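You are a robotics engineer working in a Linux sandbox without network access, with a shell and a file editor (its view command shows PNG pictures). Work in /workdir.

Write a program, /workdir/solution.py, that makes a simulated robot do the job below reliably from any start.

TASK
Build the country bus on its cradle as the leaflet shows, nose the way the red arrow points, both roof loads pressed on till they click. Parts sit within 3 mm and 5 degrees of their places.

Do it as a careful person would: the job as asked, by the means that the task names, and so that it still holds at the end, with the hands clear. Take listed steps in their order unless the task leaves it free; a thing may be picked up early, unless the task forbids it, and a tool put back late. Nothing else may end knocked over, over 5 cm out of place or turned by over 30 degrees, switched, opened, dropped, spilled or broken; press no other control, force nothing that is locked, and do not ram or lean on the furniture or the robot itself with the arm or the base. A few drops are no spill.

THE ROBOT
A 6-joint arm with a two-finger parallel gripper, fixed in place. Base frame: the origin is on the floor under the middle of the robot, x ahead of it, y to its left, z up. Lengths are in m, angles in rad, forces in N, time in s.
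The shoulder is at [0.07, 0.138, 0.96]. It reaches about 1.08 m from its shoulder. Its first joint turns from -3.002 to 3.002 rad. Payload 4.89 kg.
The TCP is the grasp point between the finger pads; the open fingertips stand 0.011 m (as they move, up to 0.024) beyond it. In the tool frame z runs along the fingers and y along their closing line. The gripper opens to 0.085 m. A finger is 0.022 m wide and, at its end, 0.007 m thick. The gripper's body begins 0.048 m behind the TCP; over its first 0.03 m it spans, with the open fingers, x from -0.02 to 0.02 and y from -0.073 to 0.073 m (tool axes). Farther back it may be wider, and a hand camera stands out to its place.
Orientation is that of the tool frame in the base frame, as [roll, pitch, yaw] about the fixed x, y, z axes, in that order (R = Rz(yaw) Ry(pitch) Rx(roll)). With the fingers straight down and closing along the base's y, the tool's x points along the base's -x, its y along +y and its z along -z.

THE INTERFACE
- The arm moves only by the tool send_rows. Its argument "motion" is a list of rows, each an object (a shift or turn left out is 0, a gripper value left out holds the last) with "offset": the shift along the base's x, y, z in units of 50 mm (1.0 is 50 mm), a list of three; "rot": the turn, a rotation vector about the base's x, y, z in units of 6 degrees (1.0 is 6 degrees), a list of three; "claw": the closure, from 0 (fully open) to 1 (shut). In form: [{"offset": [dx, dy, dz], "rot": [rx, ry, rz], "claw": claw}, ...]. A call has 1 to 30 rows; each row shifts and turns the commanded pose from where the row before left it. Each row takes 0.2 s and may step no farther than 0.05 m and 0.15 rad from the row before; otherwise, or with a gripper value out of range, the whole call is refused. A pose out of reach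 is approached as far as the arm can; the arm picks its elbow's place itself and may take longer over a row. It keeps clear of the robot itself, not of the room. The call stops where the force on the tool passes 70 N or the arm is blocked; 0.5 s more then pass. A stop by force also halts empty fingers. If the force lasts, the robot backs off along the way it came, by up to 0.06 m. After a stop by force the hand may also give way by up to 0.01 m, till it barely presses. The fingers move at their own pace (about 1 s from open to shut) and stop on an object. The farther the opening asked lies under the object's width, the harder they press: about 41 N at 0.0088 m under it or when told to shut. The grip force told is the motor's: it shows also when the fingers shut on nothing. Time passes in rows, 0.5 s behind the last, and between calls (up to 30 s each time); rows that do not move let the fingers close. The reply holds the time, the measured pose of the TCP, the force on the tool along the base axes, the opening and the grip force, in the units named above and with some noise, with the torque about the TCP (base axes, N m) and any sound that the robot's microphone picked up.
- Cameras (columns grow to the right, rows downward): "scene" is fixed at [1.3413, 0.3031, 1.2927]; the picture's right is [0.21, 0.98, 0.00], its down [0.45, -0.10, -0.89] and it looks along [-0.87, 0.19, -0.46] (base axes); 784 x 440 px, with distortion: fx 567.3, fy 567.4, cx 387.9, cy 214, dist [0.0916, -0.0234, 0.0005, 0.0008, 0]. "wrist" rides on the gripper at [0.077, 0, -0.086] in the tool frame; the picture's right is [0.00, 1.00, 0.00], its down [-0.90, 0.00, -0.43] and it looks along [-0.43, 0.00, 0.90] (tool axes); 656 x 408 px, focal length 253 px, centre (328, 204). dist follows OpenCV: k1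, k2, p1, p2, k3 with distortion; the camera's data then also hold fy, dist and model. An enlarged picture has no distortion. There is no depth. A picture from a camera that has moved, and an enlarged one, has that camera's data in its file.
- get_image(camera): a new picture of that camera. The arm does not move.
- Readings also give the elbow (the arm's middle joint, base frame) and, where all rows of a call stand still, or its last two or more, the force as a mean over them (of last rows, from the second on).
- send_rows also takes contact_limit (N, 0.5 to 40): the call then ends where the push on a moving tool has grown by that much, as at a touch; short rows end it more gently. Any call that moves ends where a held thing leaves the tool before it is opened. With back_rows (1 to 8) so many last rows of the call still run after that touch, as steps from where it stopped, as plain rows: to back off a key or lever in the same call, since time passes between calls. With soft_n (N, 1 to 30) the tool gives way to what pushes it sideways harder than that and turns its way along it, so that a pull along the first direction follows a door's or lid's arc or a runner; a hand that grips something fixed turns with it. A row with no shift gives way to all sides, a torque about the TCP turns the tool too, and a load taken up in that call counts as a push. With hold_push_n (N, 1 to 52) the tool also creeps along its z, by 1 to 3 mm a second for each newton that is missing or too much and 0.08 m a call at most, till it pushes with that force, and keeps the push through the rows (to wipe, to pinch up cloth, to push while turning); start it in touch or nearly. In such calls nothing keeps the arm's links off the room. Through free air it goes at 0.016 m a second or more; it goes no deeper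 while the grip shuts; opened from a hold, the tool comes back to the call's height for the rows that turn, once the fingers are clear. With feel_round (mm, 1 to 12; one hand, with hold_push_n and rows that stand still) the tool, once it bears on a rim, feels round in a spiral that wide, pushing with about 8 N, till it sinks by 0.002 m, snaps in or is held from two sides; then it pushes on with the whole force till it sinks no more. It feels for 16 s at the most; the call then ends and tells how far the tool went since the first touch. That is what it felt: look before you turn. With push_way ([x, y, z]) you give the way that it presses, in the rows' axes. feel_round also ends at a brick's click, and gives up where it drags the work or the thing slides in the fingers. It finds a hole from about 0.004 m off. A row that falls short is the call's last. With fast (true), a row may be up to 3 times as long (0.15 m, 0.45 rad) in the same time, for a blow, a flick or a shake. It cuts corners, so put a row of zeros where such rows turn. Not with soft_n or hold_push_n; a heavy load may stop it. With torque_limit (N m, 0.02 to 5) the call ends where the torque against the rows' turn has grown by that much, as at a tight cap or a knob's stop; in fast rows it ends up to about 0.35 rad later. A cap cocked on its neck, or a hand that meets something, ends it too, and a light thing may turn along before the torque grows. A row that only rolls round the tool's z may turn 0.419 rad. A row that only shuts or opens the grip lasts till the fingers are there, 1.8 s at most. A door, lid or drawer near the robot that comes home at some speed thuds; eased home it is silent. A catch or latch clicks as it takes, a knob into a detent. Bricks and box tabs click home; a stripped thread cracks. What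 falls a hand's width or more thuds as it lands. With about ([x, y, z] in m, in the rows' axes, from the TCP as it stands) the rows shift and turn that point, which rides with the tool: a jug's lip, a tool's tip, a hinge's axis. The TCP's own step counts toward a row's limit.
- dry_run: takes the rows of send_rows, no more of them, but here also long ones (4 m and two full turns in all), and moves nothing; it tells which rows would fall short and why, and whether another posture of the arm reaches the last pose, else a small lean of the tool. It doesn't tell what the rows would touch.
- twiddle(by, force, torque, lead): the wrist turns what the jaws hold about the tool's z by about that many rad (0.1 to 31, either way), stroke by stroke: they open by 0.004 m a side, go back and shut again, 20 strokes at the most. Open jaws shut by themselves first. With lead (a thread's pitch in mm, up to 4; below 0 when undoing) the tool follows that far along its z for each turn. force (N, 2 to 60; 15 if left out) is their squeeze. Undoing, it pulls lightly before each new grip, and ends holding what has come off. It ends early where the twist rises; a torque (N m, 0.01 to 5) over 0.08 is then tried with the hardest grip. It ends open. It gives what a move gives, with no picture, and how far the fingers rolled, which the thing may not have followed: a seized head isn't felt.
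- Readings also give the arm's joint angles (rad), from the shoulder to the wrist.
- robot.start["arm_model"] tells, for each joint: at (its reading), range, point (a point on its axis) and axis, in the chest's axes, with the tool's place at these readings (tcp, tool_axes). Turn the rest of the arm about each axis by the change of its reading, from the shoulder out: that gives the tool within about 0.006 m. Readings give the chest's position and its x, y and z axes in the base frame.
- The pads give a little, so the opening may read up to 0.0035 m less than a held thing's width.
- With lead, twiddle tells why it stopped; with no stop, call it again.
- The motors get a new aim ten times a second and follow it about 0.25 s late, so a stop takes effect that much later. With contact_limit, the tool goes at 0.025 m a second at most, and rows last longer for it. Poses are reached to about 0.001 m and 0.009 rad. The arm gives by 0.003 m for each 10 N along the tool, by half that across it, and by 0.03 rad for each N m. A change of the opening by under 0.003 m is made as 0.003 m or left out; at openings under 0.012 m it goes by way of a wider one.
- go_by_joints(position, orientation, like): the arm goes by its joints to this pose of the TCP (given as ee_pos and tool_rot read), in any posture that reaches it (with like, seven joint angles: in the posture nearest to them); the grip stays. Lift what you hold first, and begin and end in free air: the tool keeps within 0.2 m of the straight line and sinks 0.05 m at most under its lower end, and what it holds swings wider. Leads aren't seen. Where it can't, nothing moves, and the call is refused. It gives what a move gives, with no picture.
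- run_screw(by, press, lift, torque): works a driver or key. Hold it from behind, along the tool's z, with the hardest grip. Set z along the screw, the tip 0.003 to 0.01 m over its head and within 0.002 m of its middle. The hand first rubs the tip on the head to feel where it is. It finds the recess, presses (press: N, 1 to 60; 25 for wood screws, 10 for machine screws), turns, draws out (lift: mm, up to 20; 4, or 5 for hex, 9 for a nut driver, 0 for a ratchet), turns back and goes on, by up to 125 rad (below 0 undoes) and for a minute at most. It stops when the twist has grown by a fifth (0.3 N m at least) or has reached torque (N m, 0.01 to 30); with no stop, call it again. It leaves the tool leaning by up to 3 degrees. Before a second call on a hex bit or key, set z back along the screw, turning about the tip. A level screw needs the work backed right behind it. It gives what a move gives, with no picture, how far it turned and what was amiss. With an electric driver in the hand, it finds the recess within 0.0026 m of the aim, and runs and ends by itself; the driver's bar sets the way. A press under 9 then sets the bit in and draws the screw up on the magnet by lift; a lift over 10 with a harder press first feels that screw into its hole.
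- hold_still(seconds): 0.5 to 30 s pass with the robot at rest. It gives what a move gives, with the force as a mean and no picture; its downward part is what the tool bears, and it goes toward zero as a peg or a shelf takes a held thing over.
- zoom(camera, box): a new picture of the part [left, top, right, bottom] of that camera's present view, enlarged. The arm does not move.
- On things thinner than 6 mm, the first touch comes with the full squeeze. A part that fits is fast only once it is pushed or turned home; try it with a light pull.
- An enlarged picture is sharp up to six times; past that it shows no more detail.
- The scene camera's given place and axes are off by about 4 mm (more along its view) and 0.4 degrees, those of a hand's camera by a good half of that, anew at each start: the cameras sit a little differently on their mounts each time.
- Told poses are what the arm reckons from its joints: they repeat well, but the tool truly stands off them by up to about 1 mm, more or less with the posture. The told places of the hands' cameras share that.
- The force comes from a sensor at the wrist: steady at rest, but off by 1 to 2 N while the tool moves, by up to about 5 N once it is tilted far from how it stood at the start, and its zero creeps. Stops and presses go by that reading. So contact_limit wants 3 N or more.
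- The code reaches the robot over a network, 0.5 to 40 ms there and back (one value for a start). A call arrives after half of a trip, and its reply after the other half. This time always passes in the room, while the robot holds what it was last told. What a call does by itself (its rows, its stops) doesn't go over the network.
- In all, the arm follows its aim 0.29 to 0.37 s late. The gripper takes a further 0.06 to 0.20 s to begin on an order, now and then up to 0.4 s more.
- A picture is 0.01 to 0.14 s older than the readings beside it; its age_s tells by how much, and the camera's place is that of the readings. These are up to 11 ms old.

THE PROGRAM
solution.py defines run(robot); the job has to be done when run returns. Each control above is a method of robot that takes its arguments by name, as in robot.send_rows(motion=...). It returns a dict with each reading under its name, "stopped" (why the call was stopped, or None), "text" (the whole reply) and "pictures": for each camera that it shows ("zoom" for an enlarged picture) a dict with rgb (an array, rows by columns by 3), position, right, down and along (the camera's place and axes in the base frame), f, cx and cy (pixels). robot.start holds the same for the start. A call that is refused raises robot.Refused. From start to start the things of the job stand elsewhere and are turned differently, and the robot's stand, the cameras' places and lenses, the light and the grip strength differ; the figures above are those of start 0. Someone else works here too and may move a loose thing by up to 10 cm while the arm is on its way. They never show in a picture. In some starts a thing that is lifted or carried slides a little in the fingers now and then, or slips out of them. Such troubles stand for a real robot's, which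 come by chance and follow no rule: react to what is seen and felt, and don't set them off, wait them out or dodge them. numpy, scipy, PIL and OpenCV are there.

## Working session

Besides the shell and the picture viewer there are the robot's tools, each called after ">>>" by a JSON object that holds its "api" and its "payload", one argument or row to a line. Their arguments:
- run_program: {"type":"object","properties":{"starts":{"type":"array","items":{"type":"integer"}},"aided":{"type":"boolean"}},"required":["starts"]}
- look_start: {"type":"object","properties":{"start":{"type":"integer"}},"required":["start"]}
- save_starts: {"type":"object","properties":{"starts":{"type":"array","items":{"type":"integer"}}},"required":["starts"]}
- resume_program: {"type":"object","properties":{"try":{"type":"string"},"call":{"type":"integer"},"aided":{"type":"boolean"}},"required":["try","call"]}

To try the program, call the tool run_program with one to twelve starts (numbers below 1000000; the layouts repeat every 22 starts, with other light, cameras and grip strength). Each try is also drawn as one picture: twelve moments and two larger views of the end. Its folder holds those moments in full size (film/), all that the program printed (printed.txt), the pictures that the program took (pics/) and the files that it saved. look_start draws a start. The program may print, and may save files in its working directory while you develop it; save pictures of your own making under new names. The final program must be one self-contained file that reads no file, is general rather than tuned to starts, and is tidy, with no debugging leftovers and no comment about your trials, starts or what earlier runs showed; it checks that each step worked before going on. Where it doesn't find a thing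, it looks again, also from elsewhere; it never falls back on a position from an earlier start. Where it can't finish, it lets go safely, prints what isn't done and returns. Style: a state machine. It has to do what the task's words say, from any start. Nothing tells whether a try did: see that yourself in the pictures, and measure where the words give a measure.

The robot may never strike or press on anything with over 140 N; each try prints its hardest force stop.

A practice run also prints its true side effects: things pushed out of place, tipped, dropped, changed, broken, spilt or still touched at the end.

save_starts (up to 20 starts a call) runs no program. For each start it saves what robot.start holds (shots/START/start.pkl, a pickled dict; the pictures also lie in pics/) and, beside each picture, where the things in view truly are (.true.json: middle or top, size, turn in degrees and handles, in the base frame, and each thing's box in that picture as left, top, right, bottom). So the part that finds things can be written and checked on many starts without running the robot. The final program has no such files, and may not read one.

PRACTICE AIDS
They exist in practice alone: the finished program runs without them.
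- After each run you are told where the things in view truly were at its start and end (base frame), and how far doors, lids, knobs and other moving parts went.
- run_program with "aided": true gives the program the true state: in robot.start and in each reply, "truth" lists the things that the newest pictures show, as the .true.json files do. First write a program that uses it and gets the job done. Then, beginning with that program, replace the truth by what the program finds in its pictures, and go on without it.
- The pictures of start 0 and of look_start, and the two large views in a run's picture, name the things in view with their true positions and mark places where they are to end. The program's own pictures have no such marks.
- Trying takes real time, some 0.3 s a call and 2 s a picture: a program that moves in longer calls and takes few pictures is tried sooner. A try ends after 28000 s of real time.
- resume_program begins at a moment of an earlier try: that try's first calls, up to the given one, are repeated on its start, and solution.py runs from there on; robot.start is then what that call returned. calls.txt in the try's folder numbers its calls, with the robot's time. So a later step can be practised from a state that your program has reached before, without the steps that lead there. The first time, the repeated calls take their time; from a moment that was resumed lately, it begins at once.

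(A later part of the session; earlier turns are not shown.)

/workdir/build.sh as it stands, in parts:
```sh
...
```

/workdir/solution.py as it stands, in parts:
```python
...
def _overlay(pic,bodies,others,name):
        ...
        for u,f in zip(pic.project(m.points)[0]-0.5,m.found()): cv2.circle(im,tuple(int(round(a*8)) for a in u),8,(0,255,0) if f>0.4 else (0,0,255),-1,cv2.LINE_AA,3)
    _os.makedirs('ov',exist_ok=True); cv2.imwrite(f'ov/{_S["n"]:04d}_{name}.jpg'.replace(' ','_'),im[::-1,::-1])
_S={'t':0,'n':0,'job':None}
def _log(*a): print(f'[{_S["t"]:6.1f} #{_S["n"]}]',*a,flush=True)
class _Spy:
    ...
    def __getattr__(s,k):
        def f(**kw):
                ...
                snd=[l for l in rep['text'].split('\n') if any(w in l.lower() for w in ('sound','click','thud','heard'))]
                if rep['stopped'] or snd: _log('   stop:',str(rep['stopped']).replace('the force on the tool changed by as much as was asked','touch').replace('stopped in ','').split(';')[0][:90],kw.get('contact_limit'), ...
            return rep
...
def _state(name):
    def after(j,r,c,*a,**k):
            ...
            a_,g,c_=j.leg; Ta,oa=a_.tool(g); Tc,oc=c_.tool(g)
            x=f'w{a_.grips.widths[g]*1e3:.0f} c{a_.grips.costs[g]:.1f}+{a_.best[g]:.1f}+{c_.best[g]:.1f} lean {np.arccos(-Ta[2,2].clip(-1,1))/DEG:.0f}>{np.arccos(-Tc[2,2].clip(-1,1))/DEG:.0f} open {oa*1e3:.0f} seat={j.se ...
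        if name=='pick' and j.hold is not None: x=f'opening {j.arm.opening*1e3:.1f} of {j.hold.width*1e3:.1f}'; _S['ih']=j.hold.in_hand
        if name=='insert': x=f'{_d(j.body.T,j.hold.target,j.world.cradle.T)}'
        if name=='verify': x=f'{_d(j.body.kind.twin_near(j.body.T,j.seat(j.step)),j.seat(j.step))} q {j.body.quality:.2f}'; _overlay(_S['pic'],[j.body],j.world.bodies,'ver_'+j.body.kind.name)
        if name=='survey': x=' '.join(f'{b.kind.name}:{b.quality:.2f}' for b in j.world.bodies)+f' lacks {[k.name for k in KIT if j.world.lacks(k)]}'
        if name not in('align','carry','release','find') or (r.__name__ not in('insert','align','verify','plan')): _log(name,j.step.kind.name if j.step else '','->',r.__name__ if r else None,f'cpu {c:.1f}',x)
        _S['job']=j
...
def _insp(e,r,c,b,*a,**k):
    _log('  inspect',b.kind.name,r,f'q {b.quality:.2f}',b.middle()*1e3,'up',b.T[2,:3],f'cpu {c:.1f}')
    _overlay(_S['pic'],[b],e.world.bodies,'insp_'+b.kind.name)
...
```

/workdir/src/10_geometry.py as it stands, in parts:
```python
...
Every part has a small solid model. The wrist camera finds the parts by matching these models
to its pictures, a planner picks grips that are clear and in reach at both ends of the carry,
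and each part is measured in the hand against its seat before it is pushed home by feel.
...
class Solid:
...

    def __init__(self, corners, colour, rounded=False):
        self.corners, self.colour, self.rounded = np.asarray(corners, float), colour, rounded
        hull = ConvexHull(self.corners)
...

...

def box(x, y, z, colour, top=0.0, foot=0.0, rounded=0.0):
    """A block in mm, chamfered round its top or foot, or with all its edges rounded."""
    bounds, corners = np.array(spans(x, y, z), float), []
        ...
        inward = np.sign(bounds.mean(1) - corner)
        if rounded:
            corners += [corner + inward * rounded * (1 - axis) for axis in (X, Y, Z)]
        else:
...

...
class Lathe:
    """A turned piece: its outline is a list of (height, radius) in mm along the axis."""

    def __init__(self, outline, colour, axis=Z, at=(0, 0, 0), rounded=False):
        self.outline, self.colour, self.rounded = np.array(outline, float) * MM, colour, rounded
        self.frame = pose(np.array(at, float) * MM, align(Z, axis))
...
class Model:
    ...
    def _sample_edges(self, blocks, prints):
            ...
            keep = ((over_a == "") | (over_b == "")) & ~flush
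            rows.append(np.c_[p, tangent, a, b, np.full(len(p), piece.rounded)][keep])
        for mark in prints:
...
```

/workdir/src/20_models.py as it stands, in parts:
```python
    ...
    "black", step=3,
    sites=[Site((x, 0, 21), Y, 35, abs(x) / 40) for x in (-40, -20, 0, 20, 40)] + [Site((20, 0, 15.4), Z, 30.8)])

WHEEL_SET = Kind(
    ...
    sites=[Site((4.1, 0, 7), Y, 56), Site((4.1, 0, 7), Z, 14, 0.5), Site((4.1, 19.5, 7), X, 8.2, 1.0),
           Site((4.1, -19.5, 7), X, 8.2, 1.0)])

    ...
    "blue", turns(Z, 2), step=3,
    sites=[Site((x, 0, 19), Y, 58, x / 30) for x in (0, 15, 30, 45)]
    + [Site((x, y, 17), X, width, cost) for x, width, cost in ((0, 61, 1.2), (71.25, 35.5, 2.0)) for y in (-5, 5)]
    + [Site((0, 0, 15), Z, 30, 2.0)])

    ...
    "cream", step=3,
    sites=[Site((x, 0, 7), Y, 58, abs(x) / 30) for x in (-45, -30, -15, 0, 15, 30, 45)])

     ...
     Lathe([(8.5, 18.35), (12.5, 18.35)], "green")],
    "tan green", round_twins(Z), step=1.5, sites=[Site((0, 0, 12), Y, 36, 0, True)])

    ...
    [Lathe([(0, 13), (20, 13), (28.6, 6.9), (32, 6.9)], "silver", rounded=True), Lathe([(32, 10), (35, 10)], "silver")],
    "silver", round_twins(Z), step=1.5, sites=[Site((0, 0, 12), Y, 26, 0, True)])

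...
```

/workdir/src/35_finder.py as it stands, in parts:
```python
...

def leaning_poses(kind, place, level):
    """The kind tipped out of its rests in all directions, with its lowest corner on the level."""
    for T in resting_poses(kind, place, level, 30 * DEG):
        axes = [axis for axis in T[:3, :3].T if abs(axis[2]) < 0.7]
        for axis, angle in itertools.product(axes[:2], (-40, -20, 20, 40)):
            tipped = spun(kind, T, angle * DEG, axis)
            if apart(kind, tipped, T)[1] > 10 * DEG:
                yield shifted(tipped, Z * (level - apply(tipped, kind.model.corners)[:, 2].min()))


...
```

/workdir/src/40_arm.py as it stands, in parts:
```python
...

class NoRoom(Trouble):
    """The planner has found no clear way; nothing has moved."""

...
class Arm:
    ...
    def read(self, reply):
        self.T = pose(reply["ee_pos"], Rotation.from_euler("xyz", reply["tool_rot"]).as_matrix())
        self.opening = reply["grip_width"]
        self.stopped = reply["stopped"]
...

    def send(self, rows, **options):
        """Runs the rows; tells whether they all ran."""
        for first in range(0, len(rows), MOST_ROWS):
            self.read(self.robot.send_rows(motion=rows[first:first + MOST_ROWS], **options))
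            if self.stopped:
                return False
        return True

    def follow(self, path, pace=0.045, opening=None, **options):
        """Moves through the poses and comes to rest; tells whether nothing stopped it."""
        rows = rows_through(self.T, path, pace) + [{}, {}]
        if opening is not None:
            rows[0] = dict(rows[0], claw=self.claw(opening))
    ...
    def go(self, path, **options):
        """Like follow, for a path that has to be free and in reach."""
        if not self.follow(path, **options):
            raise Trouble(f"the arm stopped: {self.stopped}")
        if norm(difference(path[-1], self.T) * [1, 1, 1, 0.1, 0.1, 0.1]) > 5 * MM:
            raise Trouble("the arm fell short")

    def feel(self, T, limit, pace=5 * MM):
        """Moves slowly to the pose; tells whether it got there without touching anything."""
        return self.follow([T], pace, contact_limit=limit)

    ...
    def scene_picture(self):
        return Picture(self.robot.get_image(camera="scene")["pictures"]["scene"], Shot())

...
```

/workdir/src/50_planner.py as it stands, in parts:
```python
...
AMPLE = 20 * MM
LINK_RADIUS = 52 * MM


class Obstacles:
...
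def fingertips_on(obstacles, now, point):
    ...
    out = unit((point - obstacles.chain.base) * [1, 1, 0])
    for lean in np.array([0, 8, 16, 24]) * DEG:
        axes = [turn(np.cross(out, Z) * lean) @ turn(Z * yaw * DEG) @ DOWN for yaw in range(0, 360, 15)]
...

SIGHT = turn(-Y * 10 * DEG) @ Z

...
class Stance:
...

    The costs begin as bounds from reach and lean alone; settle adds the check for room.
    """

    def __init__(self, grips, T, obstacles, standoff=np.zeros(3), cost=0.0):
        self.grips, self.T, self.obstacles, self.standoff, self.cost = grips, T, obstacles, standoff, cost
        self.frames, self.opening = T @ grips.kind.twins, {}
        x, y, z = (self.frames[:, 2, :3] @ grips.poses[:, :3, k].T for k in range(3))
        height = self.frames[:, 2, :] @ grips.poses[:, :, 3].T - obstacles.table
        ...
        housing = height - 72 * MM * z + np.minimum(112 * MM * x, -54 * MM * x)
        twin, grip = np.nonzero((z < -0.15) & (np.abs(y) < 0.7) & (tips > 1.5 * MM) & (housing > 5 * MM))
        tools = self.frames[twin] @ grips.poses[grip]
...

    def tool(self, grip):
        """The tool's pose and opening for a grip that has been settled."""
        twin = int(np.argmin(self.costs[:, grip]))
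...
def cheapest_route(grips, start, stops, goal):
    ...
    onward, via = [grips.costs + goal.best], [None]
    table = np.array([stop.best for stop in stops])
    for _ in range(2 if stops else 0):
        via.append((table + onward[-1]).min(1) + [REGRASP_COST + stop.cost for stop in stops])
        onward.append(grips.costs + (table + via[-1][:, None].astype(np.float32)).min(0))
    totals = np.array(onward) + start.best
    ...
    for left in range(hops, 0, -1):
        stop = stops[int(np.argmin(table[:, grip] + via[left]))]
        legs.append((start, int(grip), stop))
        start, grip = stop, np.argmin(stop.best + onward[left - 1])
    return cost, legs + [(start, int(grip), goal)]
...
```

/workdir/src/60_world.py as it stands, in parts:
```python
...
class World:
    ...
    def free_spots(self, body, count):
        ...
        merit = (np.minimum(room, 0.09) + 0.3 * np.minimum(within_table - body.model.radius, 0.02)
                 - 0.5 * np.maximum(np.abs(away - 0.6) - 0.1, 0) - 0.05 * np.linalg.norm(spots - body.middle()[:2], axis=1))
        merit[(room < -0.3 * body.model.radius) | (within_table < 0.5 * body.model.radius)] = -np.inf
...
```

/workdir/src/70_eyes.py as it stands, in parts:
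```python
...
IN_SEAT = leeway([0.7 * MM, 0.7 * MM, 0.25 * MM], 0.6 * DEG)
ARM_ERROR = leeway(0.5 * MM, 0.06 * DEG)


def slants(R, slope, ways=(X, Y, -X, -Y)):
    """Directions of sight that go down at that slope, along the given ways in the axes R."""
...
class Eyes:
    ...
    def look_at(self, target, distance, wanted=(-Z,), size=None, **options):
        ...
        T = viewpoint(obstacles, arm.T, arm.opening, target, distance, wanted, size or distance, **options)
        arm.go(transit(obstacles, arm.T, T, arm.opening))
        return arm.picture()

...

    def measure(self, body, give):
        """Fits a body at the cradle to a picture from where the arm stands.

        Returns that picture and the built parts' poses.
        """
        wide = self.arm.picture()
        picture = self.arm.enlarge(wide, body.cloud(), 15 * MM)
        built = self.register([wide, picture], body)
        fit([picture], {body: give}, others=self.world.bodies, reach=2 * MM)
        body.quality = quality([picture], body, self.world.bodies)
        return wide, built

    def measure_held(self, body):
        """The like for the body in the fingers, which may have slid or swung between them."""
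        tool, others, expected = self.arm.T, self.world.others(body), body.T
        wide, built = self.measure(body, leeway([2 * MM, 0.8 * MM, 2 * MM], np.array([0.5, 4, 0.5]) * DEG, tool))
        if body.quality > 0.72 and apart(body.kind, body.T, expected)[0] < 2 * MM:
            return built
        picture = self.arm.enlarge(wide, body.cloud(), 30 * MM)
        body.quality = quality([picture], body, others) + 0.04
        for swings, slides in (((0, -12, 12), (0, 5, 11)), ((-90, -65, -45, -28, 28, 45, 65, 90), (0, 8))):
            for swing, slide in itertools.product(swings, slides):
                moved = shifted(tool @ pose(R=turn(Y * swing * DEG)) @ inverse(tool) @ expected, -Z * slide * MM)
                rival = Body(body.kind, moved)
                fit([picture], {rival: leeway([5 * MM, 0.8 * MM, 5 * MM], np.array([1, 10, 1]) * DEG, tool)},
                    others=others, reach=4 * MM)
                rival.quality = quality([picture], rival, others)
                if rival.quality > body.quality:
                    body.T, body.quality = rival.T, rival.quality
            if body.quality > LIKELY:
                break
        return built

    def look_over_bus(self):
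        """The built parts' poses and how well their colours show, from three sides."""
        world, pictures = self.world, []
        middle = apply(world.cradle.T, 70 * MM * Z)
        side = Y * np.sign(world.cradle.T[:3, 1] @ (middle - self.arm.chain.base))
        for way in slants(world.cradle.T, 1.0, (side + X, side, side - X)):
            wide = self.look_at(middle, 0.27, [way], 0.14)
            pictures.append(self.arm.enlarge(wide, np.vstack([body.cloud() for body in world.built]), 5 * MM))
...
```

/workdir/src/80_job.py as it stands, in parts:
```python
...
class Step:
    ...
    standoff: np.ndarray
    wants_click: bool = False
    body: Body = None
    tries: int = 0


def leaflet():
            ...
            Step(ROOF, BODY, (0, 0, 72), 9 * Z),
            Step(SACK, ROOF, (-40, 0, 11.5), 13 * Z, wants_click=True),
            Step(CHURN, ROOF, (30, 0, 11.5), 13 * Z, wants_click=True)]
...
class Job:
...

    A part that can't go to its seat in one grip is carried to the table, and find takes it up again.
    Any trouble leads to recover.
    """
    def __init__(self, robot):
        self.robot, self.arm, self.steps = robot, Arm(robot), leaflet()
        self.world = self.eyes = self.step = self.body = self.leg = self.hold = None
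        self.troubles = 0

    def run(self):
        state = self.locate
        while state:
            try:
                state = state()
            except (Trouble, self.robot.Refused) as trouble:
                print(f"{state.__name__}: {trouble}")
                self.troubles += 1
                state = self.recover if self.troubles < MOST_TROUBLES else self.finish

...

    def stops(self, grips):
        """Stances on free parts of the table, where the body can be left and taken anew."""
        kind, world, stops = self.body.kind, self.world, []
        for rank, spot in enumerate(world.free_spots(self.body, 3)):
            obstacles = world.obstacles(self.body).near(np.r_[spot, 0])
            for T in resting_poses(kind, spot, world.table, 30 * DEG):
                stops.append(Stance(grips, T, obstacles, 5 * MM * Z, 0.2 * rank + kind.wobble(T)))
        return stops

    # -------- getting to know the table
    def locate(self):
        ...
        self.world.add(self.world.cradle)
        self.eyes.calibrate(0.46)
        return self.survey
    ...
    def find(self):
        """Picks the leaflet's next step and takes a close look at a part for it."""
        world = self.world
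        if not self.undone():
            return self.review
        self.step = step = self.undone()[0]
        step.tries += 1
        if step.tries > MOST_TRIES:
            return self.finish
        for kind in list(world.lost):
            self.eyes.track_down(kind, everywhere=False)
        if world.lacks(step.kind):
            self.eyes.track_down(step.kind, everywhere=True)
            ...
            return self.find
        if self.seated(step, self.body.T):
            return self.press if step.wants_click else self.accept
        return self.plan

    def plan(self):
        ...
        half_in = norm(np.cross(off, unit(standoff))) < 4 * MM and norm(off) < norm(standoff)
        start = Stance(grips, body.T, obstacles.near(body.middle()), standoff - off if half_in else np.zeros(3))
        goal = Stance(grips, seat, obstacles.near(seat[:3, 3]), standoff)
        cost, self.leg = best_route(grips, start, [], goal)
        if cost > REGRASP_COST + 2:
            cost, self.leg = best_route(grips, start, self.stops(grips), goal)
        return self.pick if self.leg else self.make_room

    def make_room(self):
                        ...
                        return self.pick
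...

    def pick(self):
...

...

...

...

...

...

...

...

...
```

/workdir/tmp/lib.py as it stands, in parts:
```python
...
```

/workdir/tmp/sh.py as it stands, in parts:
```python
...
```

```bash
cd /workdir && python3 - <<'E'
import re
def sub(f,a,b,n=1):
    s=open(f).read(); assert s.count(a)>=1,(f,a); 
    if n==1: assert s.count(a)==1,(f,a,s.count(a))
    open(f,'w').write(s.replace(a,b))
G='src/10_geometry.py'
sub(G,'''    def __init__(self, corners, colour, rounded=False):
        self.corners, self.colour, self.rounded = np.asarray(corners, float), colour, rounded''','''    def __init__(self, corners, colour):
        self.corners, self.colour = np.asarray(corners, float), colour''')
sub(G,'''foot=0.0, rounded=0.0):
    """A block in mm, chamfered round its top or foot, or with all its edges rounded."""''','''foot=0.0, bevel=0.0):
    """A block in mm, chamfered round its top or foot, or with all its edges bevelled."""''')
sub(G,'''        if rounded:
            corners += [corner + inward * rounded * (1 - axis)''','''        if bevel:
            corners += [corner + inward * bevel * (1 - axis)''')
sub(G,'''"""A turned piece: its outline is a list of (height, radius) in mm along the axis."""''','''"""A turned piece: its outline is a list of (height, radius) in mm along the axis.

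    The bends in a rounded piece's outline do not show as edges.
    """''')
sub(G,'''            rows.append(np.c_[p, tangent, a, b, np.full(len(p), piece.rounded)][keep])''','''            rows.append(np.c_[p, tangent, a, b, np.full(len(p), isinstance(piece, Lathe) and piece.rounded)][keep])''')
M='src/20_models.py'
s=open(M).read(); s=re.sub(r'rounded=(\d)',r'bevel=\1',s); open(M,'w').write(s)
sub(M,'''for x in (-40, -20, 0, 20, 40)] + [Site((20, 0, 15.4), Z, 30.8)])''','''for x in (-40, -20, 0, 20, 40)]
    + [Site((0, 0, 7), Y, 35, 1.5)] + [Site((x, y, 15.4), Z, 30.8, x / 40) for x in (10, 40) for y in (-9, 9)])''')
sub(M,'''           Site((4.1, -19.5, 7), X, 8.2, 1.0)])''','''           Site((4.1, -19.5, 7), X, 8.2, 1.0), Site((-10, 0, 3.9), Y, 14.2, 1.0), Site((-10, 0, 3.9), Z, 7.8, 1.0)])''')
sub(M,'''for x in (0, 15, 30, 45)]
''','''for x in (0, 15, 30, 45, 75)] + [Site((x, 0, 8), Y, 58, 1.5 + x / 30) for x in (0, 75)]
''')
sub(M,'''    + [Site((0, 0, 15), Z, 30, 2.0)])''','''    + [Site((0, 27, 15), Z, 30, 2.0)])''')
sub(M,'''for x in (-45, -30, -15, 0, 15, 30, 45)])''','''for x in (-75, -45, -30, -15, 0, 15, 30, 45, 75)]
    + [Site((0, y, 8.7), Z, 17.4, 2.0) for y in (-26, 26)])''')
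sub(M,'''sites=[Site((0, 0, 12), Y, 36, 0, True)])''','''sites=[Site((0, 0, 12), Y, 36, 0, True), Site((0, 0, 16.8), Z, 33.5, 1.0)])''')
sub(M,'''sites=[Site((0, 0, 12), Y, 26, 0, True)])''','''sites=[Site((0, 0, 12), Y, 26, 0, True), Site((0, 0, 17.5), Z, 35, 1.0)])''')

F='src/35_finder.py'
sub(F,'''def leaning_poses(kind, place, level):
    """The kind tipped out of its rests in all directions, with its lowest corner on the level."""
    for T in resting_poses(kind, place, level, 30 * DEG):
        axes = [axis for axis in T[:3, :3].T if abs(axis[2]) < 0.7]
        for axis, angle in itertools.product(axes[:2], (-40, -20, 20, 40)):
            tipped = spun(kind, T, angle * DEG, axis)
            if apart(kind, tipped, T)[1] > 10 * DEG:
                yield shifted(tipped, Z * (level - apply(tipped, kind.model.corners)[:, 2].min()))
''','''def tipping_axes(T):
    """Four level axes, along and across a thing that lies at T."""
    along = unit(T[:3, np.argmin(np.abs(T[2, :3]))] * [1, 1, 0])
    return [along, -along, np.cross(Z, along), np.cross(along, Z)]


def tipped(kind, T, angle, axis):
    """The thing tipped up out of its rest T, on one of its edges."""
    before, T = apply(T, kind.model.corners), spun(kind, T, angle, axis)
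    after = apply(T, kind.model.corners)
    low = np.argmin(after[:, 2])
    return shifted(T, np.r_[before[low, :2], before[:, 2].min()] - after[low])


def leaning_poses(kind, place, level):
    """The kind tipped out of its rests in all directions, with its middle over the place."""
    for rest in resting_poses(kind, place, level, 30 * DEG):
        for axis, angle in itertools.product(tipping_axes(rest), (20, 40)):
            T = tipped(kind, rest, angle * DEG, axis)
            if apart(kind, T, rest)[1] > 10 * DEG:
                yield shifted(T, (place - apply(T, kind.model.centre)) * [1, 1, 0])


def brinks(kind, rest):
    """Poses on an edge from which the thing falls into that rest, each with the height of the fall."""
    weight = kind.model.skin.mean(0)
    for axis in tipping_axes(rest):
        poses = [tipped(kind, rest, angle * DEG, axis) for angle in range(0, 91, 5)]
        heights = np.array([apply(T, weight)[2] for T in poses])
        steepest = np.argmax(np.r_[np.diff(heights), 0] <= 0.02 * MM) - 2
        for k in {steepest, 2 * steepest // 3}:
            if k > 1:
                yield poses[k], heights[k] - heights[0]
''')

P='src/50_planner.py'
sub(P,'''    The costs begin as bounds from reach and lean alone; settle adds the check for room.
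    """

    def __init__(self, grips, T, obstacles, standoff=np.zeros(3), cost=0.0):
        self.grips, self.T, self.obstacles, self.standoff, self.cost = grips, T, obstacles, standoff, cost
        self.frames, self.opening = T @ grips.kind.twins, {}''','''    The costs begin as bounds from reach and lean alone; settle adds the check for room.
    A thing that is left on an edge falls into another stance, its sequel.
    """

    def __init__(self, grips, T, obstacles, standoff=np.zeros(3), cost=0.0, sequel=None):
        self.grips, self.T, self.obstacles, self.standoff, self.cost = grips, T, obstacles, standoff, cost
        self.frames, self.opening, self.sequel = T @ grips.kind.twins, {}, sequel or self''')
sub(P,'(np.abs(y) < 0.7)','(np.abs(y) < 0.88)')
sub(P,'''    def tool(self, grip):
        """The tool's pose and opening for a grip that has been settled."""''','''    def shun(self, failures):
        """Makes the grips dear that put the tool much where it was when something failed."""
        for T in failures:
            tools = inverse(T) @ self.frames[:, None] @ self.grips.poses
            turned = np.arccos(((np.trace(tools[..., :3, :3], axis1=2, axis2=3) - 1) / 2).clip(-1, 1))
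            self.costs += 2 * ((turned < 25 * DEG) & (np.linalg.norm(tools[..., :3, 3], axis=2) < 20 * MM))
        self.best = self.costs.min(0)
        return self

    def tool(self, grip):
        """The tool's pose and opening for a grip that has been settled."""''')
sub(P,'''    table = np.array([stop.best for stop in stops])
    for _ in range(2 if stops else 0):
        via.append((table + onward[-1]).min(1) + [REGRASP_COST + stop.cost for stop in stops])
        onward.append(grips.costs + (table + via[-1][:, None].astype(np.float32)).min(0))''','''    leave, take = np.array([stop.best for stop in stops]), np.array([stop.sequel.best for stop in stops])
    for _ in range(2 if stops else 0):
        via.append((take + onward[-1]).min(1) + [REGRASP_COST + stop.cost for stop in stops])
        onward.append(grips.costs + (leave + via[-1][:, None].astype(np.float32)).min(0))''')
sub(P,'''        stop = stops[int(np.argmin(table[:, grip] + via[left]))]
        legs.append((start, int(grip), stop))
        start, grip = stop, np.argmin(stop.best + onward[left - 1])''','''        stop = stops[int(np.argmin(leave[:, grip] + via[left]))]
        legs.append((start, int(grip), stop))
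        start, grip = stop.sequel, np.argmin(stop.sequel.best + onward[left - 1])''')

J='src/80_job.py'
sub(J,'''    def stops(self, grips):
        """Stances on free parts of the table, where the body can be left and taken anew."""
        kind, world, stops = self.body.kind, self.world, []
        for rank, spot in enumerate(world.free_spots(self.body, 3)):
            obstacles = world.obstacles(self.body).near(np.r_[spot, 0])
            for T in resting_poses(kind, spot, world.table, 30 * DEG):
                stops.append(Stance(grips, T, obstacles, 5 * MM * Z, 0.2 * rank + kind.wobble(T)))
        return stops
''','''    def stops(self, grips, on_edge=False):
        """Stances on free parts of the table, where the body can be left and taken anew."""
        kind, world, stops = self.body.kind, self.world, []
        for rank, spot in enumerate(world.free_spots(self.body, 2 if on_edge else 3)):
            obstacles = world.obstacles(self.body).near(np.r_[spot, 0])
            for T in resting_poses(kind, spot, world.table, 30 * DEG):
                rest = Stance(grips, T, obstacles, 5 * MM * Z, 0.2 * rank + kind.wobble(T))
                stops.append(rest)
                for brink, fall in brinks(kind, T) if on_edge else ():
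                    cost = rest.cost + kind.wobble(T) + 1.5 + fall / (15 * MM)
                    stops.append(Stance(grips, brink, obstacles, 5 * MM * Z, cost, rest))
        return [stop for stop in stops if np.isfinite(stop.best.min())]
''')
sub(J,'''        start = Stance(grips, body.T, obstacles.near(body.middle()), standoff - off if half_in else np.zeros(3))
        goal = Stance(grips, seat, obstacles.near(seat[:3, 3]), standoff)
        cost, self.leg = best_route(grips, start, [], goal)
        if cost > REGRASP_COST + 2:
            cost, self.leg = best_route(grips, start, self.stops(grips), goal)
''','''        lift = standoff - off if half_in else np.zeros(3)
        start = Stance(grips, body.T, obstacles.near(body.middle()), lift).shun(self.failures)
        goal = Stance(grips, seat, obstacles.near(seat[:3, 3]), standoff).shun(self.failures)
        cost, self.leg = best_route(grips, start, [], goal)
        for on_edge, bearable in ((False, REGRASP_COST + 2), (True, 3 * REGRASP_COST + 2)):
            if cost > bearable:
                cost, self.leg = best_route(grips, start, self.stops(grips, on_edge), goal)
''')
sub(J,'''        self.troubles = 0

''','''        self.troubles, self.failures = 0, []

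''')
E
sed -i "s/if getattr(c,'then',c) is not c: b.T=c.then.T/if c.sequel is not c: b.T=c.sequel.T/" tmp/t10.py
(OMP_NUM_THREADS=1 timeout 570 python3 tmp/t10.py 3 chassis,bumper,bench > tmp/o1.txt &  OMP_NUM_THREADS=1 timeout 570 python3 tmp/t10.py 3 body,roof > tmp/o2.txt; wait); cat tmp/o1.txt tmp/o2.txt
```

```text
chassis      [0. 1. 0.] wob 0.0 7s  | w31 0>55 tip | w35 0>0
chassis      [0. 1. 0.] wob 0.0 6s  | w31 0>55 tip | w35 0>0
chassis      [0. 0. 1.] wob 0.0 0s  | w35 0>0
chassis      [0. 0. 1.] wob 0.0 0s  | w35 0>0
chassis      [ 0.  0. -1.] wob 0.0 14s  | w35 40>70 tip | w35 0>0
chassis      [ 0.  0. -1.] wob 0.0 7s  | w35 40>70 tip | w35 0>0
chassis      [ 0. -1.  0.] wob 0.0 6s  | w31 0>55 tip | w35 0>0
chassis      [ 0. -1.  0.] wob 0.0 7s  | w31 0>55 tip | w35 0>0
bumper       [0. 0. 1.] wob 0.0 1s  | w56 0>0
bumper       [0. 0. 1.] wob 0.0 0s  | w56 0>0
bumper       [-1.  0.  0.] wob 0.0 10s  | w56 10>35 tip | w56 0>0
bumper       [-1.  0.  0.] wob 0.0 10s  | w56 10>35 tip | w56 0>0
bumper       [ 0.34  0.   -0.94] wob 0.0 8s  | w56 40>60 tip | w56 0>0
bumper       [ 0.34  0.   -0.94] wob 0.0 10s  | w56 40>60 tip | w56 0>0
bumper       [ 0.77 -0.64  0.  ] wob 2.3 11s  | w14 20>36 tip | w56 0>0
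bumper       [ 0.77 -0.64  0.  ] wob 2.3 2s  | w8 61>50 | w56 0>0
bumper       [0.77 0.64 0.  ] wob 2.3 10s  | w14 20>36 tip | w56 0>0
bumper       [0.77 0.64 0.  ] wob 2.3 11s  | w14 20>36 tip | w56 0>0
bench        [1. 0. 0.] wob 0.0 1s  | w46 40>50 | w6 0>0
bench        [1. 0. 0.] wob 0.0 1s  | w46 40>50 | w6 0>0
bench        [0. 1. 0.] wob 0.0 0s  | w6 40>50
bench        [0. 1. 0.] wob 0.0 0s  | w6 50>40
bench        [0. 0. 1.] wob 0.0 0s  | w6 0>0
bench        [0. 0. 1.] wob 0.0 0s  | w6 0>0
bench        [ 0. -1.  0.] wob 0.0 0s  | w6 40>50
bench        [ 0. -1.  0.] wob 0.0 0s  | w6 30>60
bench        [-0.82  0.   -0.57] wob 0.0 10s  | w46 5>5 | w46 35>65 tip | w6 0>0
bench        [-0.82  0.   -0.57] wob 0.0 10s  | w46 5>5 | w46 35>65 tip | w6 0>0
body         [0. 1. 0.] wob 0.0 47s  | w30 0>35 tip | w58 0>0
body         [0. 1. 0.] wob 0.0 39s  | w30 0>35 tip | w58 0>0
body         [0. 0. 1.] wob 0.0 0s  | w58 0>0
body         [0. 0. 1.] wob 0.0 0s  | w58 0>0
body         [ 0.  0. -1.] wob 0.0 25s  | w58 40>70 tip | w58 0>0
body         [ 0.  0. -1.] wob 0.0 8s  | w58 40>70 tip | w58 0>0
roof         [0. 1. 0.] wob 2.7 10s  | w17 0>25 tip | w58 0>0
roof         [0. 1. 0.] wob 2.7 9s  | w17 0>25 tip | w58 0>0
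roof         [0. 0. 1.] wob 0.0 0s  | w58 0>0
roof         [0. 0. 1.] wob 0.0 0s  | w58 0>0
roof         [ 0. -1.  0.] wob 2.7 9s  | w17 0>25 tip | w58 0>0
roof         [ 0. -1.  0.] wob 2.7 9s  | w17 0>25 tip | w58 0>0
roof         [ 0.03  0.   -1.  ] wob 0.0 9s  | w58 52>55 tip | w58 0>0
roof         [ 0.03  0.   -1.  ] wob 0.0 9s  | w58 52>55 tip | w58 0>0
```

```bash
cd /workdir && cat > tmp/t12.py <<'E'
exec(open('/workdir/tmp/emu.py').read())
class R: Refused=KeyError
run=RUNS[3]
D,shots,B=load(run); r=R(); r.start=pickle.load(open('shots/0/start.pkl','rb')); J=Job(r); W=J.world=World(J.arm.chain)
W.cradle=B[-1]; W.headroom=0; W.built=[B[-1]]
for b in B: W.add(b)
for s in J.steps[:7]:
    J.step=s; seat=J.seat(s)
    J.body=b=min((b for b in B if b.kind is s.kind and b not in W.built),key=lambda b:norm(b.middle()-seat[:3,3]))
    if s.kind is not BENCH: b.T=seat; W.built.append(b); s.body=b
rest=BENCH.rests[-1]; spot=W.free_spots(b,1)[0]; print(spot)
for yaw in np.arange(0,360,45)*DEG:
    b.T=spun(s.kind,shifted(rest,np.r_[spot,W.table]-apply(rest,s.kind.model.centre)*[1,1,0]),yaw); t0=time.time()
    J.plan(); a,g,c=J.leg; Ta,oa=a.tool(g); Tc,oc=c.tool(g)
    print(yaw/DEG,f'w{a.grips.widths[g]*1e3:.0f} c{a.grips.costs[g]:.1f}+{a.best[g]:.1f}+{c.best[g]:.1f}+{c.cost:.1f} {np.arccos(-Ta[2,2].clip(-1,1))/DEG:.0f}>{np.arccos(-Tc[2,2].clip(-1,1))/DEG:.0f}',c.T[2,:3],c.sequel.T[2,:3],time.time()-t0)
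E
OMP_NUM_THREADS=1 python3 tmp/t12.py
```

```text
[0.358 0.402]
0.0 w46 c0.1+0.0+0.0+0.0 5>5 [-0.821  0.    -0.571] [-0.821  0.    -0.571] 5.8701677322387695
45.0 w46 c0.1+0.0+0.0+0.0 5>5 [-0.821  0.    -0.571] [-0.821  0.    -0.571] 5.854917764663696
90.0 w46 c0.1+0.0+0.0+0.0 5>5 [-0.821  0.    -0.571] [-0.821  0.    -0.571] 5.6630964279174805
135.0 w46 c0.4+0.7+2.5+1.8 35>65 [-0.423  0.     0.906] [0. 0. 1.] 4.137294054031372
180.0 w46 c0.4+0.7+2.5+1.8 35>65 [-0.423  0.     0.906] [0. 0. 1.] 4.182305574417114
225.0 w46 c0.4+0.7+2.5+1.8 35>65 [-0.423  0.     0.906] [0. 0. 1.] 4.165032148361206
270.0 w46 c0.4+0.7+2.5+1.8 35>65 [-0.423  0.     0.906] [0. 0. 1.] 4.138526439666748
315.0 w46 c0.4+0.7+2.5+1.8 35>65 [-0.423  0.     0.906] [0. 0. 1.] 4.814644813537598
```

```bash
cd /workdir && cat > tmp/ed.py <<'E'
def sub(f,a,b):
    f='/workdir/src/'+[x for x in __import__('os').listdir('/workdir/src') if x.startswith(str(f))][0]
    s=open(f).read(); assert s.count(a)==1,(f,a,s.count(a))
    open(f,'w').write(s.replace(a,b))
def between(f,a,z,b):
    f='/workdir/src/'+[x for x in __import__('os').listdir('/workdir/src') if x.startswith(str(f))][0]
    s=open(f).read(); assert s.count(a)==1,(f,a,s.count(a)); i=s.index(a); j=s.index(z,i+len(a)) if z else len(s)
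    open(f,'w').write(s[:i]+b+s[j:])
E
python3 - <<'E'
exec(open('/workdir/tmp/ed.py').read())
sub(40,'''class NoRoom(Trouble):
    """The planner has found no clear way; nothing has moved."""''','''class NoWay(Trouble):
    """There is no clear way to a pose, or the arm does not reach it; nothing has been touched."""''')
import glob
for f in glob.glob('/workdir/src/*.py'):
    s=open(f).read(); open(f,'w').write(s.replace('NoRoom','NoWay'))
between(40,'''    def send(self, rows''','''    def follow(''','''    def send(self, rows, **options):
        """Runs the rows; tells whether they all ran."""
        aim = self.T[:3, 3]
        for first in range(0, len(rows), MOST_ROWS):
            batch = rows[first:first + MOST_ROWS]
            aim = aim + ROW_SHIFT * np.sum([row.get("offset", [0, 0, 0]) for row in batch], 0)
            self.read(self.robot.send_rows(motion=batch, **options))
            if self.stopped or norm(self.T[:3, 3] - aim) > 15 * MM:
                return False
        return True

''')
between(40,'''        if not self.follow(path, **options):''','''    def feel(''','''        self.follow(path, **options)
        if self.stopped:
            raise Trouble(f"the arm stopped: {self.stopped}")
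        if norm(difference(path[-1], self.T) * [1, 1, 1, 0.1, 0.1, 0.1]) > 5 * MM:
            raise NoWay("the arm fell short")

''')
sub(50,'np.array([0, 8, 16, 24]) * DEG','np.array([0, 8, 16, 24, 36, 48]) * DEG')
sub(50,'''SIGHT = turn(''','''def way_into_the_open(obstacles, tool, cloud, length):
    """The level shift of that length which frees a thing most, with the tool riding on it."""
    walls = cKDTree(obstacles.points[obstacles.points[:, 2] > cloud[:, 2].min() + 3 * MM])

    def merit(shift):
        room = [min(walls.query(cloud[::5] + shift * share)[0].min(), length) for share in (0.2, 0.5, 1)]
        return sum(room) - 0.5 * abs(norm((tool[:3, 3] + shift - obstacles.chain.base)[:2]) - EASY_REACH)

    for shift in sorted((T[:3, 0] * length for T in turns(Z, 16)), key=merit, reverse=True):
        path = [shifted(tool, shift * share) for share in (0.3, 0.6, 1)]
        if all(obstacles.chain.reaches(T) and obstacles.gap(T, 0) > 0 for T in path):
            return shift
    raise NoWay("there is no way into the open")


SIGHT = turn(''')
sub(50,'''LINK_RADIUS = 52 * MM
''','''LINK_RADIUS = 52 * MM
EASY_REACH = 0.6
''')
sub(60,'np.abs(away - 0.6)','np.abs(away - EASY_REACH)')

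sub(70,'ARM_ERROR = leeway(0.5 * MM, 0.06 * DEG)','ARM_ERROR = leeway(0.2 * MM, 0.04 * DEG)')
sub(70,'''        arm.go(transit(obstacles, arm.T, T, arm.opening))
        return arm.picture()''','''        path = transit(obstacles, arm.T, T, arm.opening)
        with contextlib.suppress(NoWay):
            arm.go(path)
        return arm.picture()''')
between(70,'''    def measure(self, body, give):''',None,'''    def measure(self, body, give):
        """Fits a body at the cradle to a picture from where the arm stands.

        Returns the picture, its enlarged part and the built parts' poses.
        """
        wide = self.arm.picture()
        picture = self.arm.enlarge(wide, body.cloud(), 18 * MM)
        built = self.register([wide, picture], body)
        fit([picture], {body: give}, others=self.world.bodies, reach=2 * MM)
        body.quality = quality([picture], body, self.world.bodies)
        return wide, picture, built

    def measure_held(self, body):
        """The like for the body in the fingers. The farther it has slid or swung, the better that has to show."""
        tool, others, expected = self.arm.T, self.world.others(body), body.T
        wide, picture, built = self.measure(body, in_fingers(tool, MM, DEG))

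        def moved(view, swing, slide):
            rival = Body(body.kind, shifted(tool @ pose(R=turn(Y * swing * DEG)) @ inverse(tool) @ expected, slide * MM))
            fit([view], {rival: in_fingers(tool, 4 * MM, (8 if swing else 1.5) * DEG)}, others=others, reach=3.5 * MM)
            rival.quality = quality([view], rival, others)
            return rival

        def merit(rival):
            distance, angle = apart(body.kind, rival.T, expected)
            return rival.quality - 0.04 * min(distance / (3 * MM), 1) - 0.12 * min(angle / (10 * DEG), 1)

        down = -way_out(tool)
        slides = [way * length for way in (down, tool[:3, 2]) for length in (3, 7, 12)]
        rivals = [body] + [moved(picture, 0, slide) for slide in slides[:3 if down @ tool[:3, 2] > 0.95 else 6]]
        rivals += [moved(picture, swing, down * length) for swing in (-12, 12) for length in (0, 6)]
        if best_of(rivals).quality < LIKELY:
            rivals += [moved(wide, side * swing, down * length)
                       for swing in (28, 45, 65, 90) for side in (-1, 1) for length in (0, 8)]
        best = max(rivals, key=merit)
        body.T, body.quality = best.T, best.quality
        return built

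    def look_over_bus(self):
        """Each built part that shows from three sides, with its likeness as it shows and the match of its colours."""
        world, pictures, shown = self.world, [], []
        middle = apply(world.cradle.T, 70 * MM * Z)
        side = Y * np.sign(world.cradle.T[:3, 1] @ (middle - self.arm.chain.base))
        for way in slants(world.cradle.T, 1.0, (side + X, side, side - X)):
            wide = self.look_at(middle, 0.27, [way], 0.14)
            pictures.append(self.arm.enlarge(wide, np.vstack([body.cloud() for body in world.built]), 5 * MM))
        for body, T in self.register(pictures, give=leeway(1.5 * MM, 2 * DEG)).items():
            sight = Body(body.kind, T)
            colours, seen = colour_support(pictures, sight, world.others(body))
            sight.quality = colours * edge_support(pictures, sight, world.others(body))
            if seen > 0.1:
                shown.append((body, sight, colours))
        return shown
''')
sub(70,'''def slants(R,''','''def in_fingers(tool, slide, swing):
    """The leeway of a thing that can slide and swing between the pads."""
    return leeway([slide, 0.6 * MM, slide], [0.5 * DEG, swing, 0.5 * DEG], tool)


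def slants(R,''')

sub(80,'''    wants_click: bool = False
    body: Body = None
    tries: int = 0
''','''    clicks: bool = False
    clicked: bool = False
    body: Body = None
    tries: int = 0
''')
s=open('/workdir/src/80_job.py').read().replace('wants_click=True','clicks=True'); open('/workdir/src/80_job.py','w').write(s)
sub(80,'''    A part that can't go to its seat in one grip is carried to the table, and find takes it up again.
    Any trouble leads to recover.''','''    A part that can't go to its seat in one grip is carried to the table, and find takes it up again.
    One that can't be gripped where it lies is freed by make_room or drag. Any trouble leads to recover.''')
sub(80,'''        self.troubles, self.failures = 0, []
''','''        self.troubles, self.failures, self.shaken = [], [], False
''')
sub(80,'''                self.troubles += 1
                state = self.recover if self.troubles < MOST_TROUBLES else self.finish''','''                self.troubles.append(state)
                state = self.recover if len(self.troubles) < MOST_TROUBLES else self.finish''')
sub(80,'''        world = self.world
        if not self.undone():
            return self.review
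        self.step = step = self.undone()[0]
        step.tries += 1
        if step.tries > MOST_TRIES:
            return self.finish
        for kind in list(world.lost):
            self.eyes.track_down(kind, everywhere=False)
''','''        world = self.world
        for kind in list(world.lost):
            self.eyes.track_down(kind, everywhere=False)
        if self.shaken or not self.undone():
            return self.review
        self.step = step = self.undone()[0]
        step.tries += 1
        if step.tries > MOST_TRIES:
            return self.finish
''')
sub(80,'''        if self.seated(step, self.body.T):
            return self.press if step.wants_click else self.accept
        return self.plan''','''        if self.seated(step, self.body.T):
            return self.press if step.clicks and not step.clicked else self.accept
        return self.plan''')
sub(80,'''        raise Trouble(f"there is no way to take the {wanted.kind.name}")
''','''        self.body = wanted
        return self.drag

    def drag(self):
        """Draws the part a little way into the open, with the closed fingertips on its top."""
        arm, body, obstacles = self.arm, self.body, self.world.obstacles(self.body)
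        tool = self.poise_fingertips()
        shift = way_into_the_open(obstacles, tool, body.cloud(), 40 * MM)
        if arm.feel(shifted(tool, -4 * MM * Z), TOUCH, 2.5 * MM):
            raise Trouble(f"the fingertips did not meet the {body.kind.name}")
        start = arm.T
        arm.follow([shifted(start, -1.5 * MM * Z), shifted(start, shift - 1.5 * MM * Z)], 5 * MM, contact_limit=4 * TOUCH)
        body.T = shifted(body.T, (arm.T - start)[:3, 3] * [1, 1, 0])
        arm.go([shifted(arm.T, 30 * MM * Z)], pace=0.012)
        return self.find
''')
sub(80,'''    def stops(self, grips, on_edge=False):''','''    def poise_fingertips(self):
        """Brings the closed fingertips over the body's top; returns the tool's pose in which they touch it."""
        arm, cloud = self.arm, self.body.cloud()
        crest = cloud[cloud[:, 2] > cloud[:, 2].max() - 0.5 * MM]
        tool = fingertips_on(self.world.obstacles(self.body), arm.T, crest.mean(0))
        arm.go(transit(self.world.obstacles(), arm.T, shifted(tool, 15 * MM * Z), arm.opening), opening=0.0)
        arm.set_opening(0.0)
        return tool

    def stops(self, grips, on_edge=False):''')
sub(80,'''        to_seat = body.kind is self.step.kind and self.seated(self.step, goal.T)
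''','''        to_seat = body.kind is self.step.kind and self.seated(self.step, goal.T)
        self.step.clicked = False
''')
sub(80,'''self.step.wants_click or not hold.to_seat''','''self.step.clicks or not hold.to_seat''')
sub(80,'''        arm.follow([hold.tool(hold.goal.standoff)], 5 * MM)
        raise''','''        self.shaken = True
        arm.follow([hold.tool(hold.goal.standoff)], 5 * MM)
        raise''')
sub(80,'''        if not hold.to_seat:
            return self.find
        self.step.wants_click &= not arm.clicked()
        return self.verify
''','''        if hold.goal.sequel is not hold.goal:
            self.body.T = hold.goal.sequel.T
        self.step.clicked = hold.to_seat and arm.clicked()
        return self.verify if hold.to_seat else self.find
''')
between(80,'''        return self.press if self.step.wants_click else self.accept''','''    def accept(self)''','''        return self.press if self.step.clicks and not self.step.clicked else self.accept

    def press(self):
        """Pushes a roof load down with the closed fingertips, harder each time, till it clicks."""
        arm, step, tool = self.arm, self.step, self.poise_fingertips()
        arm.clicked()
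        for limit in (15, 28, 40):
            arm.feel(shifted(tool, -25 * MM * Z), limit, 2.5 * MM)
            step.clicked = arm.clicked()
            if step.clicked:
                break
        else:
            arm.send([{}] * 15, hold_push_n=52)
            step.clicked = arm.clicked()
        arm.go([shifted(tool, 30 * MM * Z)], pace=0.012)
        if not step.clicked:
            raise Trouble(f"the {self.body.kind.name} has not clicked")
        return self.verify

''')
sub(80,'''        self.world.built.append(self.body)
        print(''','''        self.world.built.append(self.body)
        self.failures.clear()
        print(''')
sub(80,'''        self.hold = None
        if hold is not None:
            self.body.T = arm.T @ hold.in_hand
            self.world.forget(self.body)
''','''        self.hold = None
        if hold is not None:
            self.body.T = arm.T @ hold.in_hand
            self.world.forget(self.body)
            self.shaken |= cKDTree(self.world.cradle.cloud()[:, :2]).query(self.body.middle()[:2])[0] < self.body.model.radius
        elif self.troubles[-1] == self.pick:
            start, grip, _ = self.leg
            self.failures.append(start.tool(grip)[0])
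''')
sub(80,'''        hold = self.hold
        stops = self.stops(Grips.as_held''','''        hold = self.hold
        self.failures.append(hold.tool())
        stops = self.stops(Grips.as_held''')
sub(80,'''        self.body.T, hold.to_seat = arm.T @ hold.in_hand, False
''','''        self.body.T, hold.to_seat = arm.T @ hold.in_hand, False
        hold.goal = hold.goal.sequel
''')
between(80,'''    def review(self):''','''    def finish(self)''','''    def review(self):
        """Looks the bus over. A part that looks amiss is taken as loose again if a close look agrees."""
        world, steps = self.world, {step.body: step for step in self.steps}
        for body, sight, colours in self.eyes.look_over_bus():
            step = steps[body]
            if sight.quality > LIKELY and self.seated(step, sight.T):
                continue
            found = self.eyes.inspect(body)
            if found and not self.seated(step, body.T):
                world.built.remove(body)
            elif not found and colours < 0.3:
                world.forget(body)
            else:
                body.T = self.seat(step)
        self.shaken = False
        return self.find if self.undone() else self.finish

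''')
E
cat > tmp/dev.py <<'E'
# ---- dev only: tracing
import time as _t, os as _os, pickle as _pk, builtins as _bi
_np=np.set_printoptions(precision=2,suppress=True,linewidth=200)
_S={'t':0,'n':0,'job':None,'pics':[],'drop':False}; _INJECT=0.0; _rng=np.random.default_rng()
_F=[]
def print(*a,**k):
    if not _F: _F.append(open('log.txt','w'))
    _bi.print(*a,file=_F[0],flush=True)
    if str(a[0]).startswith(('Not done','The bus is')): _bi.print(*a)
def _overlay(pic,bodies,others,name):
    im=(255*(pic.rgb[:,:,::-1]/255.)**0.75).astype(np.uint8).copy()
    for b in bodies:
        m=Match(pic,b,others,MM)
        if not m.count: continue
        for u,f in zip(pic.project(m.points)[0]-0.5,m.found()): cv2.circle(im,tuple(int(round(a*8)) for a in u),8,(0,255,0) if f>0.4 else (0,0,255),-1,cv2.LINE_AA,3)
    _os.makedirs('ov',exist_ok=True); cv2.imwrite(f'ov/{_S["n"]:04d}_{name}.jpg'.replace(' ','_'),im[::-1,::-1])
def _log(*a): print(f'[{_S["t"]:6.1f} #{_S["n"]}]',*a)
def _state_of(j):
    w=j.world; B=w.bodies
    return dict(n=_S['n'],T=j.arm.T,opening=j.arm.opening,mount=j.arm.mount.copy(),bodies=[(b.kind.name,b.T.copy(),b.quality) for b in B],built=[B.index(b) for b in w.built],
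        body=B.index(j.body) if j.body in B else None,step=j.steps.index(j.step) if False else [s is j.step for s in j.steps],steps=[B.index(s.body) if s.body in B else None for s in j.steps],ground=w.ground.astype(np.float32),failures=list(j.failures))
def _dump(name,**d):
    _os.makedirs('snap',exist_ok=True); _pk.dump(d,open(f'snap/{name}.pkl'.replace(' ','_'),'wb'))
class _Spy:
    def __init__(s,r): s.r=r; s.start=r.start; s.Refused=r.Refused; s.claw=0.
    def __getattr__(s,k):
        def f(**kw):
            drop=k=='send_rows' and _S['drop'] and len(kw['motion'])>7
            if drop:
                i=int(_rng.integers(3,len(kw['motion'])-2)); m=[dict(r) for r in kw['motion'][:i+2]]; m[i]['claw']=max(0.,s.claw-0.3); kw=dict(kw,motion=m); _S['drop']=False
            elif k=='send_rows':
                for r in kw['motion']: s.claw=r.get('claw',s.claw)
            rep=getattr(s.r,k)(**kw); _S['n']+=1
            if drop: rep=dict(s.r.send_rows(motion=[{'claw':s.claw},{}]),stopped='injected: the held thing left the tool'); _S['n']+=1
            _S['t']=rep.get('time_s',_S['t'])
            if k in('get_image','zoom'):
                p=rep['pictures']['zoom' if k=='zoom' else kw['camera']]; _S['pics'].append((k,kw,dict(p,rgb=cv2.imencode('.jpg',np.asarray(p['rgb']),[1,97])[1]))); del _S['pics'][:-12]
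            if k=='send_rows':
                snd=[l for l in rep['text'].split('\n') if any(w in l.lower() for w in ('sound','click','thud','heard','short'))]
                if rep['stopped'] or snd: _log('   stop:',str(rep['stopped']).replace('the force on the tool changed by as much as was asked','touch').replace('stopped in ','').split(';')[0][:90],kw.get('contact_limit'),'F',np.array(rep['ft_force']),'w',rep['grip_width'],snd or '')
            return rep
        return f
def _wrap(cls,name,after,before=None):
    old=getattr(cls,name)
    def new(self,*a,**k):
        c=_t.process_time()
        if before: before(self,*a,**k)
        try: r=old(self,*a,**k)
        except Trouble as e:
            _log(name,'TROUBLE',e); raise
        after(self,r,_t.process_time()-c,*a,**k); return r
    new.__name__=name; setattr(cls,name,new)
def _d(A,B,F=None):
    d=difference(A,B); R=(B if F is None else F)[:3,:3]; return np.r_[d[:3]@R/MM,d[3:]@R/DEG]
def _state(name):
    def after(j,r,c,*a,**k):
        x=''
        if name=='plan':
            _dump(f'{_S["n"]:04d}_plan',**_state_of(j))
            if j.leg:
                a_,g,c_=j.leg; Ta,oa=a_.tool(g); Tc,oc=c_.tool(g)
                x=f'w{a_.grips.widths[g]*1e3:.0f} c{a_.grips.costs[g]:.1f}+{a_.best[g]:.1f}+{c_.best[g]:.1f} lean {np.arccos(-Ta[2,2].clip(-1,1))/DEG:.0f}>{np.arccos(-Tc[2,2].clip(-1,1))/DEG:.0f} open {oa*1e3:.0f} seat={j.seated(j.step,c_.T)}'+(' tip' if c_.sequel is not c_ else '')
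        if name=='pick' and j.hold is not None:
            x=f'opening {j.arm.opening*1e3:.1f} of {j.hold.width*1e3:.1f}'; _S['ih']=j.hold.in_hand
            _S['drop']=j.step.tries==1 and _rng.random()<_INJECT
        if name=='carry': _S['drop']=False
        if name=='insert': x=f'{_d(j.body.T,j.hold.target,j.world.cradle.T)}'
        if name=='verify': x=f'{_d(j.body.kind.twin_near(j.body.T,j.seat(j.step)),j.seat(j.step))} q {j.body.quality:.2f}'; _overlay(_S['pic'],[j.body],j.world.bodies,'ver_'+j.body.kind.name)
        if name=='survey':
            x=' '.join(f'{b.kind.name}:{b.quality:.2f}' for b in j.world.bodies)+f' lacks {[k.name for k in KIT if j.world.lacks(k)]}'; _dump('relief',relief=j.world.relief.astype(np.float32),start={k:v for k,v in j.robot.start.items() if k!='pictures'})
        if name not in('align','carry','release','find') or (r.__name__ not in('insert','align','verify','plan')): _log(name,j.step.kind.name if j.step else '','->',r.__name__ if r else None,f'cpu {c:.1f}',x)
        _S['job']=j
    return after
for _n in 'locate survey find plan pick carry align insert release press verify recover review finish divert make_room lower drag'.split():
    if hasattr(Job,_n): _wrap(Job,_n,_state(_n))
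_wrap(Eyes,'calibrate',lambda e,r,c,d:_log('  mount',_d(e.arm.mount,np.eye(4)),'cradle',e.world.cradle.T[:3,3]*1e3,round(rotvec(e.world.cradle.T)[2]/DEG,2)))
_ez=Arm.enlarge
def _enl(self,*a):
    _S['pic']=_ez(self,*a); return _S['pic']
Arm.enlarge=_enl
def _pre(e,b,*a,**k):
    _S['pics']=[]; _S['pre']=dict(_state_of(_S['job']),kind=b.kind.name,bT=b.T.copy())
def _insp(e,r,c,b,*a,**k):
    _log('  inspect',b.kind.name,r,f'q {b.quality:.2f}',b.middle()*1e3,'up',b.T[2,:3],f'cpu {c:.1f}')
    _overlay(_S['pic'],[b],e.world.bodies,'insp_'+b.kind.name)
_wrap(Eyes,'inspect',_insp)
def _meas(e,r,c,b,*a,**k):
    _log('  held',f'q {b.quality:.2f}',_d(inverse(e.arm.T)@b.T,_S['ih'],np.eye(4)),'slip',_S['pic'].shot.slip[:3]*1e3,f'cpu {c:.1f}')
    _overlay(_S['pic'],[b]+e.world.built,e.world.bodies,'held_'+b.kind.name)
    _dump(f'{_S["n"]:04d}_held',pics=_S['pics'],ih=_S['ih'],**_S['pre'])
_wrap(Eyes,'measure_held',_meas,_pre)
def _rev(e,r,c):
    for b,s,col in r: _log('  review',b.kind.name,_d(b.kind.twin_near(s.T,b.T),b.T),f'col {col:.2f} q {s.quality:.2f}')
    _overlay(_S['pic'],[s for b,s,_ in r],[],'review')
_wrap(Eyes,'look_over_bus',_rev)
_wrap(World,'forget',lambda w,r,c,b:_log('  forget',b.kind.name,b.middle()*1e3))
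_wrap(Eyes,'track_down',lambda e,r,c,k,everywhere:_log('  track_down',k.name,everywhere,'lacks',e.world.lacks(k),f'cpu {c:.1f}'))
def run(robot):
    Job(_Spy(robot)).run()
E
grep -n 'wants_click\|\.troubles' src/*.py; ./build.sh tmp/dev.py
```

```text
src/80_job.py:70:        self.troubles, self.failures, self.shaken = [], [], False
src/80_job.py:79:                self.troubles.append(state)
src/80_job.py:80:                state = self.recover if len(self.troubles) < MOST_TROUBLES else self.finish
src/80_job.py:368:        elif self.troubles[-1] == self.pick:
2490 solution.py
```

```bash
cd /workdir && python3 - <<'E'
exec(open('/workdir/tmp/ed.py').read())
sub(80,'''        world, steps = self.world, {step.body: step for step in self.steps}
''','''        world, steps, self.shaken = self.world, {step.body: step for step in self.steps}, False
''')
sub(80,'''        self.shaken = False
        return self.find if''','''        return self.find if''')
E
sed -i 's/_INJECT=0.0/_INJECT=0.45/' tmp/dev.py; ./build.sh tmp/dev.py; OMP_NUM_THREADS=1 timeout 300 python3 tmp/t10.py 3 churn,bonnet | cut -c1-100 | awk 'NR%2'
```

```text
2489 solution.py
bonnet       [1. 0. 0.] wob 0.0 0s  | w40 50>40
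bonnet       [0. 0. 1.] wob 0.0 0s  | w40 0>0
bonnet       [ 0.  0. -1.] wob 0.0 1s  | w54 30>38 | w54 62>50
bonnet       [-1.  0.  0.] wob 0.0 0s  | w40 40>50
bonnet       [ 0.    0.93 -0.37] wob 0.0 1s  | w54 2>2 | w54 72>40
bonnet       [ 0.   -0.93 -0.37] wob 0.0 0s  | w54 62>50
churn        [1. 0. 0.] wob 1.3 2s  | w26 30>60
churn        [0. 0. 1.] wob 0.0 4s  | w26 0>0
churn        [ 0.  0. -1.] wob 0.0 7s  | w26 50>40 | w26 30>60
```

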